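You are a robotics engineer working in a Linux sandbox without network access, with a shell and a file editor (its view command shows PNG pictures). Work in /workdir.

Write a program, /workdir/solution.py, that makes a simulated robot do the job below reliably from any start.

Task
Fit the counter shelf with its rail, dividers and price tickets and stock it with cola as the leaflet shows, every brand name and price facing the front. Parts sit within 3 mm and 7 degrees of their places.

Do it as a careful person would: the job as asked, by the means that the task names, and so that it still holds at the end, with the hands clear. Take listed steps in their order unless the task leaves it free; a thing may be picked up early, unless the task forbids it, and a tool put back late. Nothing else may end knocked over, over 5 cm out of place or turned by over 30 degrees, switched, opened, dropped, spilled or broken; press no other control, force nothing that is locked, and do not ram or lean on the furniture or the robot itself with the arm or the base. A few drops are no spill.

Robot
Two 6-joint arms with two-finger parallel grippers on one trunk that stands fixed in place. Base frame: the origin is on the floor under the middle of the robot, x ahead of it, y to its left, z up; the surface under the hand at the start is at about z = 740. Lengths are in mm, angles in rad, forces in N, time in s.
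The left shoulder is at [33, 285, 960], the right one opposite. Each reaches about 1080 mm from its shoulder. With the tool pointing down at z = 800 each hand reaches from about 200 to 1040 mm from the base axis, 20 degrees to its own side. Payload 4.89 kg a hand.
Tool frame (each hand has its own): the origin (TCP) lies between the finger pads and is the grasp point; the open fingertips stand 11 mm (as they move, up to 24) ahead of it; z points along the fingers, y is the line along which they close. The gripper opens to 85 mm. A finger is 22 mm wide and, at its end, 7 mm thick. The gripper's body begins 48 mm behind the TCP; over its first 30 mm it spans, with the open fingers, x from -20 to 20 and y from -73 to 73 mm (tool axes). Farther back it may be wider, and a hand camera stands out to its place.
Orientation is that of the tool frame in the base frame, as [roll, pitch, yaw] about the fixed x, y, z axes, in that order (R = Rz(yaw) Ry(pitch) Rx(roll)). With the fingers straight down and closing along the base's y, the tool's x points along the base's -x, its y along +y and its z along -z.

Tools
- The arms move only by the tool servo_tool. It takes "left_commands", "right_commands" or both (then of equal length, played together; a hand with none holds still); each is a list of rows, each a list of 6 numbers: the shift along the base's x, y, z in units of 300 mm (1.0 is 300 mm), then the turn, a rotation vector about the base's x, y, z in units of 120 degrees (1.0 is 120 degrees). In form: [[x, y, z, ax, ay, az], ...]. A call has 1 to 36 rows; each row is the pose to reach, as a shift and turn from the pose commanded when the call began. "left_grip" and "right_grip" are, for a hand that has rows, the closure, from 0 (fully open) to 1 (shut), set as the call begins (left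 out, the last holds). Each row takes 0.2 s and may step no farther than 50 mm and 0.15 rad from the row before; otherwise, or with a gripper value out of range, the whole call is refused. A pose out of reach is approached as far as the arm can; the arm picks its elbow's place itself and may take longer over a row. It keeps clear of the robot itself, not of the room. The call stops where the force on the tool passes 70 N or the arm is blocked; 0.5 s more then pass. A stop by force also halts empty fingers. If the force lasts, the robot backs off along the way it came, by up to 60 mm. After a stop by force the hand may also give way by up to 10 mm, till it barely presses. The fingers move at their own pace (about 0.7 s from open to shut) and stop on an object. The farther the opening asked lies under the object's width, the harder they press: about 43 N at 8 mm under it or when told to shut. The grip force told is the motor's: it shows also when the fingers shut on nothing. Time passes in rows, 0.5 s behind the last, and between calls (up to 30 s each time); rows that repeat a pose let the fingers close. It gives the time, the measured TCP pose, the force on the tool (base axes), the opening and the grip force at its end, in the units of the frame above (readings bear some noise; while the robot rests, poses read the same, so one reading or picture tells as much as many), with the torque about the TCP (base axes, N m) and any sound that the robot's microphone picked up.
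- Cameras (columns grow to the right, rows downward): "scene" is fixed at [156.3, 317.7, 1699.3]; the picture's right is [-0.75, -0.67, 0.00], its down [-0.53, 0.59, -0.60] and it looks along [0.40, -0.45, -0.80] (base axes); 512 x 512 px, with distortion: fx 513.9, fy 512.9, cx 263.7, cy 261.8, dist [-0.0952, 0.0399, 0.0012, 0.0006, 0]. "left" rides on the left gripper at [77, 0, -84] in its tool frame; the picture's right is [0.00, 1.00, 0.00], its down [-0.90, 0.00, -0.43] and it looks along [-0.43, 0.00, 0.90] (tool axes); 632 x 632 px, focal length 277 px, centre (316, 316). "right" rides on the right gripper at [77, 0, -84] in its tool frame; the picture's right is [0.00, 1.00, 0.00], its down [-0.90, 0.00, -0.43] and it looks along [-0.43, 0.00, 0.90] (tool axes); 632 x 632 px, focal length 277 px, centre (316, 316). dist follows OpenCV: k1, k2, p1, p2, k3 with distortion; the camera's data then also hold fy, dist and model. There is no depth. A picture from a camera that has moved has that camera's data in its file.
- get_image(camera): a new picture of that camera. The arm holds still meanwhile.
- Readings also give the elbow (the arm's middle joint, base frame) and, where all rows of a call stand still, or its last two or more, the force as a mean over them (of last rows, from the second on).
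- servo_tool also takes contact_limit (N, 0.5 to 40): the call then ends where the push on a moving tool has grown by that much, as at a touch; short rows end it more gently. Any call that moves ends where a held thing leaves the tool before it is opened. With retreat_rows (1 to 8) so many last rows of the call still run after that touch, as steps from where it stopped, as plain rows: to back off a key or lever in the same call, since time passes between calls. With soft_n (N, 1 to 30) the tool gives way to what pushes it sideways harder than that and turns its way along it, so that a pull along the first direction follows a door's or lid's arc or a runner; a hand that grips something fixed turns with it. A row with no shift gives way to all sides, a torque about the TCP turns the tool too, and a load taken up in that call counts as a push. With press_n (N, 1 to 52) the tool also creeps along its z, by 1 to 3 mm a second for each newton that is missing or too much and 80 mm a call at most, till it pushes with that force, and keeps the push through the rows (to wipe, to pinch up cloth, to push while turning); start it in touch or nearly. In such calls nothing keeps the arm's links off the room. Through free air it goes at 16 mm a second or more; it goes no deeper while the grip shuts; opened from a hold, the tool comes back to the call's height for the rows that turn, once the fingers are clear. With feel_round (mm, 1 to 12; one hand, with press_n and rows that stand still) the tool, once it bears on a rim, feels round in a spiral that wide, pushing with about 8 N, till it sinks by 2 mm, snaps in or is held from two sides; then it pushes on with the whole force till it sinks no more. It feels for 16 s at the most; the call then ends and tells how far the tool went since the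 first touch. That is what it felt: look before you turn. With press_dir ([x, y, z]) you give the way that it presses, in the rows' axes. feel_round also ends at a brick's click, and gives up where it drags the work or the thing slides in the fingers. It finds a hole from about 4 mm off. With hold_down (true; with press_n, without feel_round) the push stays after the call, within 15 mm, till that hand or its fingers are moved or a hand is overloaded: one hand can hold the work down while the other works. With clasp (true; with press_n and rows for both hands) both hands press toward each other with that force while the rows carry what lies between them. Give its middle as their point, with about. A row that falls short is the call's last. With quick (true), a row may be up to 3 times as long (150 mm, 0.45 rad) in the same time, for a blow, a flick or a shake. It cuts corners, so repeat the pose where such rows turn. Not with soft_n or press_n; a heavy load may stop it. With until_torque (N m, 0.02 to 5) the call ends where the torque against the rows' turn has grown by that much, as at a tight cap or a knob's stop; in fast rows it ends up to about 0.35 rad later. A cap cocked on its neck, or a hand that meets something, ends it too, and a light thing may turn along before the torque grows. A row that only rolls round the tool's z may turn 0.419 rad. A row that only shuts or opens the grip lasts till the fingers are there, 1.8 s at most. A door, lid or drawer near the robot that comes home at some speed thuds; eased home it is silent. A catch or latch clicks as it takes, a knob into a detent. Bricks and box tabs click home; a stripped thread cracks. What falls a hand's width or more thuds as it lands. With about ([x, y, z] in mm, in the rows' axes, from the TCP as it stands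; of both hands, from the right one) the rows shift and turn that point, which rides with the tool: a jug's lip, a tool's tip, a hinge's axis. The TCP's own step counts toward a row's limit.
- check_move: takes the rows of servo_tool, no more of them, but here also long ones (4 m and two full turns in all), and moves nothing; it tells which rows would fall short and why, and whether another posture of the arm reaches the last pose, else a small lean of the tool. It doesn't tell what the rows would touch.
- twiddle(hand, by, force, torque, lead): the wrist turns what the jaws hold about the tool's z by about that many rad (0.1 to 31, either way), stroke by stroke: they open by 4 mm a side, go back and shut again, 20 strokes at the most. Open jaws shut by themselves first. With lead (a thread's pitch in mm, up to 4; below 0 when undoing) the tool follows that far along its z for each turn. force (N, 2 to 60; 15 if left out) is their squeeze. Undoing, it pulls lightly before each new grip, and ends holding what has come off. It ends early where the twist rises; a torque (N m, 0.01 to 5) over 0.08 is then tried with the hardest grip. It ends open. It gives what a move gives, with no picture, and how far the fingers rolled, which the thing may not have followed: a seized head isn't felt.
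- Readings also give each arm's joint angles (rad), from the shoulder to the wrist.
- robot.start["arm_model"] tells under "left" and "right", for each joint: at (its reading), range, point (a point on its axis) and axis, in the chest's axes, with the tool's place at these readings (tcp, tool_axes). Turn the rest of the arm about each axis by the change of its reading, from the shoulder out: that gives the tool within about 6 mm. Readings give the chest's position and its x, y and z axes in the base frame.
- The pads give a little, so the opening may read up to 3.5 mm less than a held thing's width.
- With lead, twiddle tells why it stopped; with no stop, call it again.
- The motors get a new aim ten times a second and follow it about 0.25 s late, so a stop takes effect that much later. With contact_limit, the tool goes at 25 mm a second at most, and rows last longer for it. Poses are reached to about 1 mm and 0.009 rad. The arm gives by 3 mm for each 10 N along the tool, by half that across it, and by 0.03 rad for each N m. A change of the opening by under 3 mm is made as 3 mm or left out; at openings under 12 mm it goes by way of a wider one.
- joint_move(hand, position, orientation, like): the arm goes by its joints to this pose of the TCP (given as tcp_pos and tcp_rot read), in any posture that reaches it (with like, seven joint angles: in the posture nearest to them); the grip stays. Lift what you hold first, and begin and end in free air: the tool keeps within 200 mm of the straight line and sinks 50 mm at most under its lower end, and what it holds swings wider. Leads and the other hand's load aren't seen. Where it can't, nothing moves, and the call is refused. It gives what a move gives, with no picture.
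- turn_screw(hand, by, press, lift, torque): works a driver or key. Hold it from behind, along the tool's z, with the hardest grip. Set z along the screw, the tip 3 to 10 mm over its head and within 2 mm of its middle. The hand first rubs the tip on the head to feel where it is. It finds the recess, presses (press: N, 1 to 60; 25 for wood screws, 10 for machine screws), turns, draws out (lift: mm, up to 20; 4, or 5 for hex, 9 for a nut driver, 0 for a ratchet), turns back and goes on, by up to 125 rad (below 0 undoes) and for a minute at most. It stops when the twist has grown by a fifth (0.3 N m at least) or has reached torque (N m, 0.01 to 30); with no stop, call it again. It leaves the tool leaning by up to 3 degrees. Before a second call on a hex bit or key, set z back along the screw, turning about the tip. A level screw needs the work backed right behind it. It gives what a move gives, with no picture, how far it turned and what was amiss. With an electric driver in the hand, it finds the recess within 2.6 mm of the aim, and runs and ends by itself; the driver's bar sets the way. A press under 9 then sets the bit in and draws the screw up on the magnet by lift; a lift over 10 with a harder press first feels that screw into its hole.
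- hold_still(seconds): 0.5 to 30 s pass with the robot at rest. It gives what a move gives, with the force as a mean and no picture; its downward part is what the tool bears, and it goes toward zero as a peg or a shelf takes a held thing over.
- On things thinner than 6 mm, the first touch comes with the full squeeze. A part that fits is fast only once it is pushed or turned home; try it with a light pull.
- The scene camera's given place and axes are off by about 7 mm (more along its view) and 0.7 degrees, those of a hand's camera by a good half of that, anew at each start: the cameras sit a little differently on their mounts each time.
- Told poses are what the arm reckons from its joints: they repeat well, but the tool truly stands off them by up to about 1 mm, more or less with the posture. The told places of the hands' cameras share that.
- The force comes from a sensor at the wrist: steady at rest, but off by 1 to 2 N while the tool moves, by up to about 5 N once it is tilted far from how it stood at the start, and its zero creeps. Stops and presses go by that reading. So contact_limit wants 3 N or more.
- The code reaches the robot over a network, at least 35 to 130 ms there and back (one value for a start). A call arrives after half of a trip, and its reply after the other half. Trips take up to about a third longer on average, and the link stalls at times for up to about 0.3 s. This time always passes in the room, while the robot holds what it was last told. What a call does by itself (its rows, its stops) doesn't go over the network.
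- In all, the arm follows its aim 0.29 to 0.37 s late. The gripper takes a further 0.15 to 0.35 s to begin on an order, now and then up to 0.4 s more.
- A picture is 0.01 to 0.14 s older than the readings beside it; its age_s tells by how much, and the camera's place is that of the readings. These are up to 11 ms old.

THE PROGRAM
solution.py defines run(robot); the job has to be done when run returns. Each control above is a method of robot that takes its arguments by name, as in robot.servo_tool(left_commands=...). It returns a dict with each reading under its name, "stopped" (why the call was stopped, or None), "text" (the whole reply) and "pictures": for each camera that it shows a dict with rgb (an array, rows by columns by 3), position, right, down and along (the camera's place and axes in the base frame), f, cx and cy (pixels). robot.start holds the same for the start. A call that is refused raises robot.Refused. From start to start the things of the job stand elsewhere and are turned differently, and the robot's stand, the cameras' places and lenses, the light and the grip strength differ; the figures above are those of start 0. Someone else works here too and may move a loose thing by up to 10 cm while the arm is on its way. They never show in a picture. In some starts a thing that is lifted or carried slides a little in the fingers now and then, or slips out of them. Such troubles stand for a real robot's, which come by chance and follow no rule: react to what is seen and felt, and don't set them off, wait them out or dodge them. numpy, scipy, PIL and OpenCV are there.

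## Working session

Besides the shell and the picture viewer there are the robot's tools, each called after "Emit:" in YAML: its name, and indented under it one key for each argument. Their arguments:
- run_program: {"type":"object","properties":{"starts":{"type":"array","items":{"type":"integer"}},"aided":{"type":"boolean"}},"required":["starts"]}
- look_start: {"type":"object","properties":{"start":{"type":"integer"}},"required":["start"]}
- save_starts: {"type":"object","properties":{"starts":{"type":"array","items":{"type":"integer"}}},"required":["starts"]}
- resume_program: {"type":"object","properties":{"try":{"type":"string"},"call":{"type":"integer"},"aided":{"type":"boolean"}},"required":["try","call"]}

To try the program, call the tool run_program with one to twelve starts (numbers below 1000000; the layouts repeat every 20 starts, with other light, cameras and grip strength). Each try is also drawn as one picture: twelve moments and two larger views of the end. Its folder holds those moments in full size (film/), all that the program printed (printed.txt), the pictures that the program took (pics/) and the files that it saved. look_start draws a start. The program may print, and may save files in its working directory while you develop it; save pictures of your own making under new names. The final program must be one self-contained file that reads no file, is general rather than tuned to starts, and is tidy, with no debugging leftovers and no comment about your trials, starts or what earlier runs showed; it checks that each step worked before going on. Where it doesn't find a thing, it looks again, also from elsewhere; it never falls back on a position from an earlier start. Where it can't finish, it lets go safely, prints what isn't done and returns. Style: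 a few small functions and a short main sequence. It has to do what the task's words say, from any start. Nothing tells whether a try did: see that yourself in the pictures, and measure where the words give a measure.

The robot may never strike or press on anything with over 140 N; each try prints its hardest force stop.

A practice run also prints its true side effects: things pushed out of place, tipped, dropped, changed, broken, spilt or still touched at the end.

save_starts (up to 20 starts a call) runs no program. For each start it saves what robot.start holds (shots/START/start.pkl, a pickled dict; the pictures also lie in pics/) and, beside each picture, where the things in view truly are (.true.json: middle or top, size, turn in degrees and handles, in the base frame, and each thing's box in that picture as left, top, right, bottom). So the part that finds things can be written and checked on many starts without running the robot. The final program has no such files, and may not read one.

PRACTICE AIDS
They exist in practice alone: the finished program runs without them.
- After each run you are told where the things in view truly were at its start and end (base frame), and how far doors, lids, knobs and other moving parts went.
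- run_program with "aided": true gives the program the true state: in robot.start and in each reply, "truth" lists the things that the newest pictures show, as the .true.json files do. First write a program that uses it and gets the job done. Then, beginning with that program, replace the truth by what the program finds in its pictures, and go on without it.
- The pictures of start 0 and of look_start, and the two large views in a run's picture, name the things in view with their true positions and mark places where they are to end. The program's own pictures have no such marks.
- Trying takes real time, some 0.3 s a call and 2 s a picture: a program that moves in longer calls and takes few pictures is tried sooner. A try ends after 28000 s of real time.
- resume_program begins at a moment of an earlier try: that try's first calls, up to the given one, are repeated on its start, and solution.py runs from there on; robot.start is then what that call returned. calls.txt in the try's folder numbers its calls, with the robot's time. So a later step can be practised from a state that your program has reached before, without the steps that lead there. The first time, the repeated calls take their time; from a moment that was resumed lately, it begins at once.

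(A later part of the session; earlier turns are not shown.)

```bash
cd /workdir && wc -l dev/p[1-5]_*.py && cat dev/p1_geom.py dev/p2_models.py
```

```text
  168 dev/p1_geom.py
  167 dev/p2_models.py
  240 dev/p3_vision.py
  222 dev/p4_arm.py
  653 dev/p5_job.py
 1450 total
"""Fits out the counter shelf and stocks it with cola as the leaflet shows.

Every thing is a small coloured model. The hand cameras find it by colour and measure it by its
outline; the same models serve to plan grips and paths that touch nothing else. While one hand
sets a part in, the other one watches. Lengths are in mm, angles in degrees, and poses are
4 x 4 matrices in the robot's base frame.
"""
from collections import namedtuple
from contextlib import suppress
from functools import lru_cache
from itertools import islice, product

import cv2
import numpy as np
from numpy.linalg import inv
from scipy.spatial import cKDTree
from scipy.spatial.distance import cdist
from scipy.spatial.transform import Rotation

TABLE = 740.0
LEVELS = np.array([0, 6, 8, 20, 30])  # the table, the ticket pockets, the rack's slots and top, the shelf's floor
UP = np.array([0.0, 0.0, 1.0])
SLIDE = 28  # how far a thing may slide down in the fingers and still be held
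RANDOM = np.random.default_rng(0)
RED, YELLOW, GREEN, BLUE, PURPLE, PALE, DARK, ANY = (1 << bit for bit in range(8))


class Trouble(Exception):
    """A step did not work out."""


class Blocked(Trouble):
    """An arm did not get to where it was sent."""


# ---------------------------------------------------------------- poses

def frame(position=(0, 0, 0), turn=(0, 0, 0)):
    """Pose from a position and a rotation vector; either may be an array of them."""
    position, turn = np.broadcast_arrays(np.array(position, float), np.array(turn, float))
    pose = np.tile(np.eye(4), position.shape[:-1] + (1, 1))
    pose[..., :3, :3] = Rotation.from_rotvec(np.radians(turn).reshape(-1, 3)).as_matrix().reshape(turn.shape + (3,))
    pose[..., :3, 3] = position
    return pose


def spin(angle, axis=UP):
    return frame(turn=np.multiply.outer(angle, axis))


def turn_of(pose):
    return Rotation.from_matrix(pose[..., :3, :3]).as_rotvec(degrees=True)


def tilt_of(pose, upright=1):
    return np.degrees(np.arccos(np.clip(upright * pose[..., 2, 2], -1, 1)))


def origin(pose):
    return pose[..., :3, 3]


def apply(pose, points):
    return points @ np.swapaxes(pose[..., :3, :3], -1, -2) + pose[..., None, :3, 3]


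def length(vectors):
    return np.linalg.norm(vectors, axis=-1)


def unit(vectors):
    return vectors / (length(vectors)[..., None] + 1e-9)


def dot(a, b):
    return (a * b).sum(-1)


X, Y = np.eye(3)[:2]
DOWN = spin(180, Y)
FLIPS = frame(turn=[(0, 0, 0), (0, 0, 180), (180, 0, 0), (0, 180, 0)])


# ---------------------------------------------------------------- shapes

Solid = namedtuple("Solid", "rings colours")
Edges = namedtuple("Edges", "point along normal beyond limit colour")


def box(x, y, z, colour=0, pose=np.eye(4)):
    (near, far), (right, left), (low, high) = np.sort([x, y, z])
    ring = np.array([(far, left, 0), (near, left, 0), (near, right, 0), (far, right, 0)], float)
    middle = 0 * ring + ring.mean(0)
    rings = np.array([middle + low * UP, ring + low * UP, ring + high * UP, middle + high * UP])
    return Solid(apply(pose, rings), np.full(3, colour))


def lathe(*profile):
    """A round solid from (radius, height, colour from there on), foot first."""
    ring = spin(np.arange(0, 360, 10))[:, :3, 0]
    return Solid(np.array([radius * ring + z * UP for radius, z, _ in profile]), np.array([p[2] for p in profile[:-1]]))


def faces_of(solid):
    """The four corners of each face, counter-clockwise from outside, by ring and place in the ring."""
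    onward = np.roll(solid.rings, -1, 1)
    return np.array([solid.rings[:-1], onward[:-1], onward[1:], solid.rings[1:]])


def skin_of(solid):
    """Points all over a solid's surface, some 3 mm apart."""
    points = []
    for a, b, c, d in faces_of(solid).reshape(4, -1, 3).swapaxes(0, 1):
        low, high = np.linspace([a, d], [b, c], int(max(length(b - a), length(c - d)) / 3) + 2, axis=1)
        points.append(np.linspace(low, high, int(length(d - a) / 3) + 2).reshape(-1, 3))
    return np.concatenate(points)


def edges_of(solid):
    """Points along each coloured face's border, with the normals of that face and of the face beyond."""
    faces = faces_of(solid)
    normal = unit(np.cross(faces[2] - faces[0], faces[3] - faces[1]))
    below, above = (np.roll(normal, k, 0) * (np.roll(solid.colours, k) == solid.colours)[:, None, None] for k in (1, -1))
    beyond = np.array([below, np.roll(normal, -1, 1), above, np.roll(normal, 1, 1)])
    for side, ring, place in np.ndindex(faces.shape[:3]):
        a, b, other = faces[side, ring, place], faces[(side + 1) % 4, ring, place], beyond[side, ring, place]
        limit = 0.0 if faces.shape[2] > 4 and other.any() else 0.2
        count = int(np.ceil(length(b - a) / (3 + length(b - a) / 100))) if solid.colours[ring] else 0
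        for point in np.linspace(a, b, 2 * count + 1)[1::2]:
            yield point, unit(b - a), normal[ring, place], other, limit, solid.colours[ring]


def select(table, rows):
    return type(table)(*(column[rows] for column in table))


def thin_out(points, cell):
    return points[np.unique(points // cell, axis=0, return_index=True)[1]]


class Shape:
    def __init__(self, *solids):
        self.low, self.high = (np.array([bound(s.rings, (0, 1)) for s in solids]) for bound in (np.min, np.max))
        self.half = np.maximum(self.high.max(0), -self.low.min(0))
        self.round = solids[0].rings.shape[1] > 4
        self.corners = np.concatenate([s.rings.reshape(-1, 3) for s in solids])
        self.skin = thin_out(np.concatenate([skin_of(s) for s in solids]), 2)
        self.edges = Edges(*map(np.array, zip(*(row for s in solids for row in edges_of(s)))))
        marks = select(self.edges, RANDOM.permutation(len(self.edges.point))[:250])
        self.marks = marks._replace(point=marks.point + 2 * np.cross(marks.normal, marks.along))

    def height(self, poses):
        """How high over the table its lowest point is."""
        return apply(poses, self.corners)[..., 2].min(-1) - TABLE

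    def grounded(self, poses, levels):
        return frame(np.multiply.outer(levels - self.height(poses), UP)) @ poses

    def settled(self, pose):
        """The nearest pose in which it stands or lies flat on the table, the rack or the shelf."""
        up = pose[2, :3]
        sides = [UP, -UP, unit(up * [1, 1, 0])] if self.round else [*np.eye(3), *-np.eye(3)]
        pose = pose @ frame(turn=Rotation.align_vectors(up, max(sides, key=up.dot))[0].as_rotvec(degrees=True))
        return self.grounded(pose, LEVELS[abs(LEVELS - self.height(pose)).argmin()])

    def unspun(self, pose, before):
        """A pose without the turn about a round shape's axis, which its outline cannot tell."""
        return pose @ spin(-turn_of(inv(before) @ pose)[2] * self.round)


Bulk = namedtuple("Bulk", "low high balls")


def fingertip(opening):
    """How far the fingertips stand ahead of the TCP."""
    return 24.5 - 13.5 * ((opening - 10) / 75) ** 2


@lru_cache(None)
def gripper(opening):
    """The hand in its tool frame as boxes, and as balls (x, y, z, radius) that fill them."""
    gap, tip = opening / 2, fingertip(opening)
    finger = np.array([[(-11, gap, tip - 38), (11, gap + 8, tip)], [(-11, gap, tip - 40), (11, gap + 14, tip - 18)],
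                       [(-19, gap + 2, -85), (19, gap + 32, tip - 38)]])
    body = [[(-20, -38, -88), (20, 38, -50)], [(-38, -38, -160), (38, 38, -84)],
            [(-57, -22, -125), (-30, 22, -86)], [(64, -18, -112), (97, 18, -78)]]
    low, high = np.sort(np.concatenate([finger, finger * [1, -1, 1], body]), 1).swapaxes(0, 1)
    balls = []
    for a, b in zip(low, high):
        radius = (b - a).min() / 2
        steps = [np.linspace(p + radius, q - radius, int(np.ceil((q - p) / radius - 1.01))) for p, q in zip(a, b)]
        balls += product(*steps, [radius])
    return Bulk(low, high, np.array(balls))


# ---------------------------------------------------------------- the things of the job
# Each has z up and its front towards -x when it is in its place.

def shelf_solids():
    yield box((-57, 89), (-176, 176), (3, 30), PALE)
    yield box((83, 89), (-176, 176), (30, 100), PALE)
    yield box((-89, -57), (-135, 135), (3, 6), PALE)
    for side in (-1, 1):
        yield box((-57, 83), (side * 172, side * 176), (30, 70), PALE)
        yield box((-85.3, -73.7), (side * 54, side * 118), (6, 17.5))
        yield box((-52, -38), (side * 163, side * 172), (30, 62))
    for y in (-86, 0, 86):
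        yield box((-39, -28), (y - 6.5, y + 6.5), (30, 52))
        yield box((73, 83), (y - 6.5, y + 6.5), (30, 70))


def plate(x, y, z, colour):
    return Shape(box((-x / 2, x / 2), (-y / 2, y / 2), (-z / 2, z / 2), colour))


SHELF = Shape(*shelf_solids())
LEAFLET = Shape(box((0, 3), (-210, 210), (0, 297), PALE, spin(27, Y)))
ROUND_LEAFLET = Shape(box((0, 3), (-235, 235), (-20, 297), PALE, spin(27, Y)))
RACK = Shape(box((-48, 48), (-180, 180), (0, 8), ANY), *(box((x - 2, x + 2), (-171, 171), (8, 20)) for x in (-42, -30, -6, 6, 30, 42)))
CAN = Shape(lathe((0, -67, 0), (23, -67, 0), (25.8, -50, PURPLE), (25.8, 53.5, 0), (24.3, 56.5, PURPLE),
                  (21.7, 63, 0), (22.2, 66.5, PALE), (0, 66.5, 0)))
BOTTLE = Shape(lathe((0, 80.5, 0), (15.3, 80.5, PURPLE), (15.3, 98, PURPLE), (0, 98, 0)),
               lathe((0, -98, 0), (24, -98, DARK), (26.8, -75, DARK), (26.8, -28, 0), (26.8, -25, PURPLE),
                     (26.8, 19.5, 0), (27.1, 22, DARK), (27.1, 36, DARK), (24.8, 48, DARK), (19.5, 60.2, 0),
                     (13, 72, 0), (13, 80.5, 0)))

# Light patches of a product's label: from and to (degrees from the front), foot, top, slant, brightness.
LABEL = [(-47.5, 40, 0, 20.5, 0.39, 1.0), (-35, 36, 5, 15, 0, 0.65), (-25, 27, -14.5, -1.5, 0, 0.75),
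         (-15, 18, -21, -16, 0, 0.4), (-140.5, -82, -21.5, -6.5, 0, 0.7), (-140, -90, -5, 20, 0, 0.2),
         (91.5, 94.5, -19, 20, 0, 0.35), (144.5, 147.5, -19, 20, 0, 0.35), (100, 140, -8, 10, 0, 0.25),
         (158, 176, -20, 21, 0, 0.55),
         *[(a + bend, a + bend + 6, foot, foot + 17.5, slant, 0.85) for a in (-76.5, -65.5, 58.5, 69.5)
           for bend, foot, slant in ((0, -16, 0.4), (7, 1.5, -0.4))]]

# Points on a surface, and how bright each is if the thing is turned by each of the turns.
Artwork = namedtuple("Artwork", "points normals turns patterns")


def label(middle):
    angle, height = np.meshgrid(np.arange(-180.0, 180), np.arange(-21.0, 21, 2))
    pattern = 0 * angle
    for left, right, foot, top, slant, brightness in LABEL:
        upright = angle - slant * (height - foot)
        pattern[(left < upright) & (upright < right) & (foot < height) & (height < top)] = brightness
    pattern, normals = cv2.GaussianBlur(pattern, (0, 0), 2, sigmaY=0.7), -spin(angle[:, ::2].ravel())[:, :3, 0]
    return Artwork(26.3 * normals + (height[:, ::2].reshape(-1, 1) + middle) * UP, normals, spin(np.arange(360)),
                   np.array([np.roll(pattern, turn, 1)[:, ::2].ravel() for turn in range(360)]))


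def lettering(text, width, height, weight):
    canvas = cv2.putText(np.zeros((200, 1200), np.uint8), text, (30, 130), cv2.FONT_HERSHEY_SIMPLEX, 4, 255, weight)
    left, top, across, down = cv2.boundingRect(canvas)
    return cv2.resize(canvas[top:top + down, left:left + across], (width, height), interpolation=cv2.INTER_AREA)


def price(size, amount):
    across, height = np.meshgrid(np.arange(25.5, -26, -1), np.arange(22.5, -23, -1))
    front, pattern = np.stack([0 * across - 2.5, across, height], -1).reshape(-1, 3), 0 * across
    pattern[2:8, 1:51] -= lettering(f"COLA {size} ml", 50, 6, 12)
    pattern[14:32, 8:44] -= lettering(amount, 36, 18, 24)
    upright, blank = cv2.GaussianBlur(pattern, (0, 0), 1).ravel(), np.zeros(len(front))
    points, inverted = np.r_[front, front * [-1, -1, 1]], upright[::-1]
    return Artwork(points, unit(points * X), FLIPS, np.block([[upright, blank], [blank, upright], [inverted, blank], [blank, inverted]]))


# A grip: how the hand is turned from straight down, the points pinched, how far the fingertips go past
# them, the pitches allowed, the width there, how much wider the fingers open and how much narrower
# they shut, and a cost against plainer grips.
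Grip = namedtuple("Grip", "turn points bite pitches width spare squeeze cost")
Grasps = namedtuple("Grasps", "pose pinch width spare squeeze cost")
PITCHES = (0, -15, 15, -30, 30, -45, 45)
STEEP = (-30, 30, -45, 45, -60, 60)


class Kind:
    """A sort of thing; lift is how high over its place it is brought in."""

    def __init__(self, name, shape, lift, artwork, grips):
        self.name, self.shape, self.lift, self.artwork = name, shape, lift, artwork
        self.symmetries = FLIPS[:1] if artwork else FLIPS
        self.load = thin_out(shape.skin, 10)
        self.grasps = Grasps(*map(np.array, zip(*(row for grip in grips for row in self.grasps_of(grip)))))

    def grasps_of(self, grip):
        """The tool poses of a grip at which the open hand does not touch the thing."""
        tree, balls = cKDTree(self.shape.skin), gripper(grip.width + grip.spare).balls
        sides = spin(np.arange(0, 360, 15)) if self.shape.round else FLIPS
        for (rank, point), pitch, half_turn in product(enumerate(grip.points), grip.pitches, FLIPS[:2]):
            pose = frame(point, grip.turn) @ DOWN @ spin(pitch, Y) @ frame((grip.bite - fingertip(grip.width)) * UP) @ half_turn
            if (tree.query(apply(pose, balls[:, :3]))[0] > balls[:, 3] + 2).all():
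                for side in sides:
                    yield side @ pose, side[:3, :3] @ point, grip.width, grip.spare, grip.squeeze, grip.cost + 8 * bool(rank)


# The first grip of each kind is the usual one; the others are for things that have fallen.
RAIL = Kind("rail", plate(5, 342, 45, RED), 80, None, [
    Grip((0, 0, 90), [(0, y, 12) for y in (0, 43, 100)], 10, PITCHES, 5, 14, 10, 0),
    Grip((0, 90, 90), [(0, y, 0) for y in (60, 30, 90, 120, 150)], 1.5, [0], 45, 10, 10, 20)])
DIVIDER = Kind("divider", plate(123, 4, 60, BLUE), 85, None, [
    Grip((0, 0, 0), [(x, 0, 10) for x in (0, 25, 42)], 13, PITCHES, 4, 14, 10, 0),
    Grip((90, 0, 0), [(x, 0, 0) for x in (40, 52, 22)], 1, [0], 60, 10, 10, 20)])
TICKET_GRIPS = [
    Grip((0, 0, 0), [(0, 0, 10)], 10, PITCHES, 56, 18, 3, 0),
    Grip((0, 0, 0), [(0, 0, 0)], -8, STEEP[:4], 56, 10, 3, 20), Grip((0, 0, 0), [(0, 0, 0)], -4.5, STEEP[4:], 56, 10, 3, 30),
    Grip((0, 0, 90), [(0, 0, 14)], 8, PITCHES[:5], 5, 14, 10, 20),
    Grip((0, 90, 0), [(0, 0, z) for z in (0, 15)], 1.5, [0], 56, 10, 3, 30),
    Grip((120 / 3 ** 0.5,) * 3, [(0, y, 0) for y in (0, 18)], 1.5, [0], 50, 10, 3, 30)]
YELLOW_TICKET = Kind("yellow ticket", plate(5, 56, 50, YELLOW), 50, price(300, "2.50"), TICKET_GRIPS)
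GREEN_TICKET = Kind("green ticket", plate(5, 56, 50, GREEN), 50, price(250, "2.00"), TICKET_GRIPS)
COLA_CAN = Kind("can", CAN, 80, label(0), [
    Grip((0, 0, 0), [(0, 0, 32), (0, 0, 42)], 10, PITCHES + STEEP[4:], 53, 18, 10, 0),
    Grip((0, 90, 0), [(0, 0, z) for z in (0, -35, 35)], 10, (0, -25, 25), 53, 12, 10, 30)])
COLA_BOTTLE = Kind("bottle", BOTTLE, 80, label(-5.5), [
    Grip((0, 0, 0), [(0, 0, 88)], 11, PITCHES[:5], 30, 18, 10, 0), Grip((0, 0, 0), [(0, 0, 22)], 10, STEEP, 53, 18, 10, 20),
    Grip((0, 90, 0), [(0, 0, z) for z in (-10, -50, 25)], 10, (0, -25, 25), 53, 12, 10, 30)])

KINDS = [COLA_BOTTLE, COLA_CAN, RAIL, DIVIDER, YELLOW_TICKET, GREEN_TICKET]

# The leaflet's steps: what goes where, from the middle of the shelf's footprint on the table.
Place = namedtuple("Place", "kind position")
PLACES = [Place(RAIL, (-44.8, 0, 52.5)), *[Place(DIVIDER, (20.4, y, 60)) for y in (86, 0, -86)],
          *[Place(kind, (x, y, 30 + kind.shape.half[2])) for x in (50.5, -9.5)
            for kind, y in ((COLA_CAN, -43), (COLA_CAN, -129), (COLA_BOTTLE, 43), (COLA_BOTTLE, 129))],
          Place(YELLOW_TICKET, (-79.5, 86, 31)), Place(GREEN_TICKET, (-79.5, -86, 31))]


# How well a fit agrees with the pictures: below FAINT the thing is not there, above CLEAR it surely is.
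FAINT, CLEAR = 0.15, 0.27


class Thing:
    def __init__(self, shape, pose, kind=None):
        self.shape, self.pose, self.kind = shape, pose, kind
        self.score = 1.0
        self.front_known = not (kind and kind.artwork)
```

```bash
cd /workdir && cat dev/p4_arm.py
```

```text
# ---------------------------------------------------------------- moving

Posture = namedtuple("Posture", "balls roll reached")
LINK_RADII = [(42, 54), (45, 54), (45, 54), (44, 44, 44, 44, 48, 68), (62, 85), (70, 55, 55, 55, 60, 75)]


class Arm:
    def __init__(self, robot, name):
        self.robot, self.name, self.side = robot, name, 1 if name == "left" else -1
        self.base = np.add(robot.start["chest position"], robot.start["arm_model"][name]["point"][0])
        self.rest = frame((470, 450 * self.side, 1130)) @ DOWN
        self.mount, self.balance = np.eye(4), None
        self.held = self.grasp = None
        self.tried = np.zeros((0, 3))
        self.note(robot.start)
        self.aim = self.pose

    def note(self, reply):
        position, angles, self.opening, force = (reply[f"{self.name}_{key}"] for key in ("tcp_pos", "tcp_rot", "grip_width", "contact_force"))
        self.pose, self.force = frame(position, Rotation.from_euler("xyz", angles).as_rotvec(degrees=True)), np.array(force)
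        if self.held:
            self.held.pose = self.pose @ inv(self.grasp.pose)

    def posture(self, poses):
        """For tool poses: balls along the arm's links, the wrist's roll, and whether the arm gets there."""
        x, y, z = (poses[..., :3, k] for k in range(3))
        wrist = origin(poses) - 242 * z
        out = wrist - self.base
        radius = length(out[..., :2]).clip(135)
        heading = np.arctan2(out[..., 1], out[..., 0]) + self.side * np.arcsin(134 / radius)
        across = np.stack([-np.sin(heading), np.cos(heading), 0 * heading], -1)
        ahead = unit(np.cross(z, across))
        span = out - 100 * ahead + 134 * self.side * across
        stretch = length(span)[..., None].clip(40, 817)
        along = (425 ** 2 - 392 ** 2 + stretch ** 2) / (2 * stretch)
        elbow = self.base + along * unit(span) + np.sqrt(425 ** 2 - along ** 2) * np.cross(unit(span), across)
        inward = -134 * self.side * across
        joints = [wrist + 100 * z, wrist, wrist - 100 * ahead, self.base + span, elbow, elbow + inward, self.base + inward]
        balls = [np.concatenate([a + (b - a) * (k + 1) / len(radii), 0 * stretch + radius], -1)
                 for a, b, radii in zip(joints, joints[1:], LINK_RADII) for k, radius in enumerate(radii)]
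        balls, roll = np.stack(balls, -2), np.degrees(np.arctan2(dot(y, ahead), -dot(x, ahead)))
        hand_to_upper_arm = length(balls[..., -6:, :3] - (origin(poses) - 70 * z)[..., None, :]).min(-1)
        reached = ((190 < stretch[..., 0]) & (stretch[..., 0] < 808) & (radius > 230) & (hand_to_upper_arm > 190)
                   & (abs(roll) < 168) & (abs(dot(z, across)) < 0.9) & (z[..., 2] < -0.4))
        return Posture(balls, roll, reached)

    def balls(self, poses, opening):
        hand = np.tile(gripper(round(opening)).balls, poses.shape[:-2] + (1, 1))
        hand[..., :3] = apply(poses, hand[..., :3])
        return np.concatenate([hand, self.posture(poses).balls], -2)

    def parts(self):
        """The hand and the arm as things that block the view."""
        centres, radii = np.hsplit(self.posture(self.pose).balls, [3])
        return [Thing(gripper(round(self.opening)), self.pose), Thing(Bulk(centres - radii, centres + radii, None), np.eye(4))]

    def line(self, start, end, step):
        """Poses on the straight way to end, with the wrist rolling the way round that it can."""
        roll = self.posture(end).roll - self.posture(start).roll
        swing = turn_of(inv(start) @ end @ spin(-roll))
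        count = int(max(length(origin(end - start)), 4 * (abs(roll) + length(swing))) / step) + 1
        share = np.linspace(0, 1, count + 1)[1:]
        return frame(np.outer(share, origin(end - start))) @ start @ spin(share, swing) @ spin(share * roll)

    def servo(self, poses, **options):
        """Runs through poses; tells whether a touch ended the move."""
        rows = np.c_[origin(poses - self.aim) / 300, turn_of(poses @ inv(self.aim)) / 120]
        reply = self.robot.servo_tool(**{f"{self.name}_commands": rows.tolist()}, **options)
        self.note(reply)
        off, turned = length(origin(self.pose - poses[-1])), length(turn_of(inv(self.pose) @ poses[-1]))
        self.aim = poses[-1] if turned < 1 else self.pose
        if reply["stopped"] or "out of reach" in reply["text"] or off > 1.5 + 0.6 * length(self.force):
            self.aim = frame(origin(self.pose - self.aim)) @ self.aim
        if self.held and self.opening < self.grasp.width - 0.6 * min(self.grasp.squeeze, self.grasp.width):
            thing, self.held = self.held, None
            thing.score = 0
            raise Trouble(f"the {thing.kind.name} slipped out")
        if reply["stopped"] and "contact_limit" in options:
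            return True
        if reply["stopped"] or off > 6 or turned > 3:
            raise Blocked(f"the {self.name} arm did not get there ({reply['stopped'] or 'out of reach'})")
        return False

    def move(self, end, step=30, **options):
        poses = self.line(self.aim, end, step)
        return any(self.servo(poses[k:k + 20], **options) for k in range(0, len(poses), 20))

    def follow(self, way):
        """Goes from corner to corner; where it is blocked, it returns to the last one."""
        for start, end in zip([self.aim] + way, way):
            try:
                if not np.allclose(start, end, atol=0.01):
                    self.move(end)
            except Blocked:
                self.move(start)
                raise

    def line_up(self, pose):
        """Takes out the arm's own error till the held thing's foot is where it would be at a pose."""
        foot = frame(-self.held.shape.half[2] * UP)
        for attempt in range(4):
            miss, twist = origin((pose - self.held.pose) @ foot), turn_of(pose @ inv(self.held.pose))
            if length(miss) < 0.7 and (length(twist) < 0.3 or attempt):
                return
            self.move((frame(miss) if attempt else pose @ inv(self.held.pose)) @ self.aim)

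    def stay(self, **options):
        self.servo(np.array([self.aim] * 3), **options)

    def open(self, opening):
        self.held = None
        self.stay(**{f"{self.name}_grip": float(np.clip(1 - opening / 85.3, 0, 1))})

    def close(self, thing, grasp):
        self.open(grasp.width - grasp.squeeze)
        if not -min(5, 0.4 * grasp.width) < self.opening - grasp.width < 4:
            raise Trouble(f"the fingers missed the {thing.kind.name}")
        self.hold(thing, grasp)

    def hold(self, thing, grasp):
        """From now on the thing rides with the tool, just as the two stand."""
        self.held, self.grasp = thing, grasp._replace(pose=inv(thing.pose) @ self.pose)

    def creep(self, end, limit=6):
        """Goes on gently till the tool is at end or stays blocked; gives the distance left."""
        for _ in range(3):
            if not self.move(end, 3, contact_limit=limit) or length(origin(end - self.pose)) < 5:
                break
        return length(origin(end - self.pose))

    def feel(self, direction):
        """Steps sideways by the millimetre till the held thing meets a wall."""
        self.stay()
        before = self.force
        for _ in range(9):
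            self.servo(np.array([frame(direction) @ self.aim] * 3))
            if (before - self.force) @ direction > 2:
                return
        raise Trouble(f"the {self.held.kind.name} met no wall")


def backed(tool, distance=70):
    return tool @ frame(-distance * UP)


def raised(pose, height):
    return frame(max(0, height - pose[2, 3]) * UP) @ pose


def padded(radii):
    """Ball radii with the extra room that the robot keeps round its links."""
    return radii + 15 * (radii > 40)


class Room:
    """What an arm has to keep clear of: things, the table, the walls round it, and maybe the other arm."""

    def __init__(self, arm, things, area, other=None):
        self.arm, self.area = arm, area
        self.tree = cKDTree(np.concatenate([np.zeros((1, 3))] + [apply(t.pose, t.shape.skin) for t in things]), balanced_tree=False)
        self.other = other.balls(other.pose, other.opening) if other else np.zeros((1, 4))
        if other and other.held:
            self.other = np.r_[self.other, other.posture(frame(-other.held.kind.lift * UP) @ other.pose).balls]

    def gaps(self, points, radii=0):
        near = self.tree.query(points, distance_upper_bound=130)[0]
        return (np.minimum(near, points[..., 2] - TABLE) - radii).min(-1)

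    def allows(self, poses, opening, margin, load=None):
        """Whether the arm is clear at all the poses, and its load too, even if that slides."""
        if not self.arm.posture(poses).reached.all():
            return False
        balls = self.arm.balls(poses, opening)
        centres, radii = balls[..., :3], balls[..., 3]
        to_other = (cdist(centres.reshape(-1, 3), self.other[:, :3]) - padded(self.other[:, 3])).min(1).reshape(radii.shape)
        to_walls = (self.area[1] + 120 - centres[..., :2]).min(-1)
        return ((np.minimum(to_other - padded(radii), to_walls - radii).min(-1) > 2 * margin).all()
                and (self.gaps(centres, radii * 1.05) > margin).all()
                and (load is None or all((self.gaps(apply(poses, load) - slide * UP) > margin).all() for slide in (SLIDE, 0))))

    def allows_grip(self, tool, grasp, margin):
        """Whether the open hand can come in to a tool pose and close there."""
        way_in = np.array([backed(tool, distance) for distance in range(0, 71, 10)])
        return self.allows(way_in[:1], grasp.width, 0) and self.allows(way_in, grasp.width + grasp.spare, margin)

    def way(self, start, end, opening, load=None):
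        """Corner poses of a free way: up, across, perhaps round something, and down. None if there is none."""
        lowest = max(start[2, 3], end[2, 3]) if load is not None else 1020
        middle = self.arm.line(start, end, 12)

        @lru_cache(None)
        def clear_of(height, leaving):
            """The corner over the start or the end, if the way to it is free."""
            pose = start if leaving else end
            corner = raised(pose, height)
            if not self.arm.posture(corner).reached:
                corner = frame((SLIDE + 7) * leaving * UP) @ pose
            return corner if self.allows(self.arm.line(pose, corner, 12), opening, -1) else None

        for rise, aside in WAYS if load is not None else WAYS + [(-50, (0, 0)), (-100, (0, 0))]:
            high = lowest + rise
            via = [raised(frame((*aside, 0)) @ middle[len(middle) // 2], high)]
            starts = [[clear_of(high, True), *via * any(aside)]]
            if load is not None and high > start[2, 3] + 2 * SLIDE:
                starts.append([clear_of(start[2, 3] + SLIDE + 7, True), *via])
            for corners in starts:
                corners += [clear_of(high, False), end]
                if all(corner is not None for corner in corners) and self.allows_corners(corners, opening, load):
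                    return corners
        return None

    def allows_corners(self, corners, opening, load):
        """Whether a way is free, by a margin that grows away from its ends."""
        poses = np.concatenate([self.arm.line(a, b, 12) for a, b in zip(corners, corners[1:])])
        margin = (0.3 * cdist(origin(poses), origin(np.array([corners[0], corners[-1]]))).min(1)).clip(3, 18)
        return all(self.allows(poses[k::4], opening, margin[k::4], load) for k in range(min(4, len(poses))))


WAYS = sorted(product((0, 25, 50, 80, 115, 150), [(0, 0), *((r * np.cos(a), r * np.sin(a)) for r in (80, 170) for a in np.arange(8) * np.pi / 4)]),
              key=lambda way: way[0] + 0.3 * length(way[1]))
```

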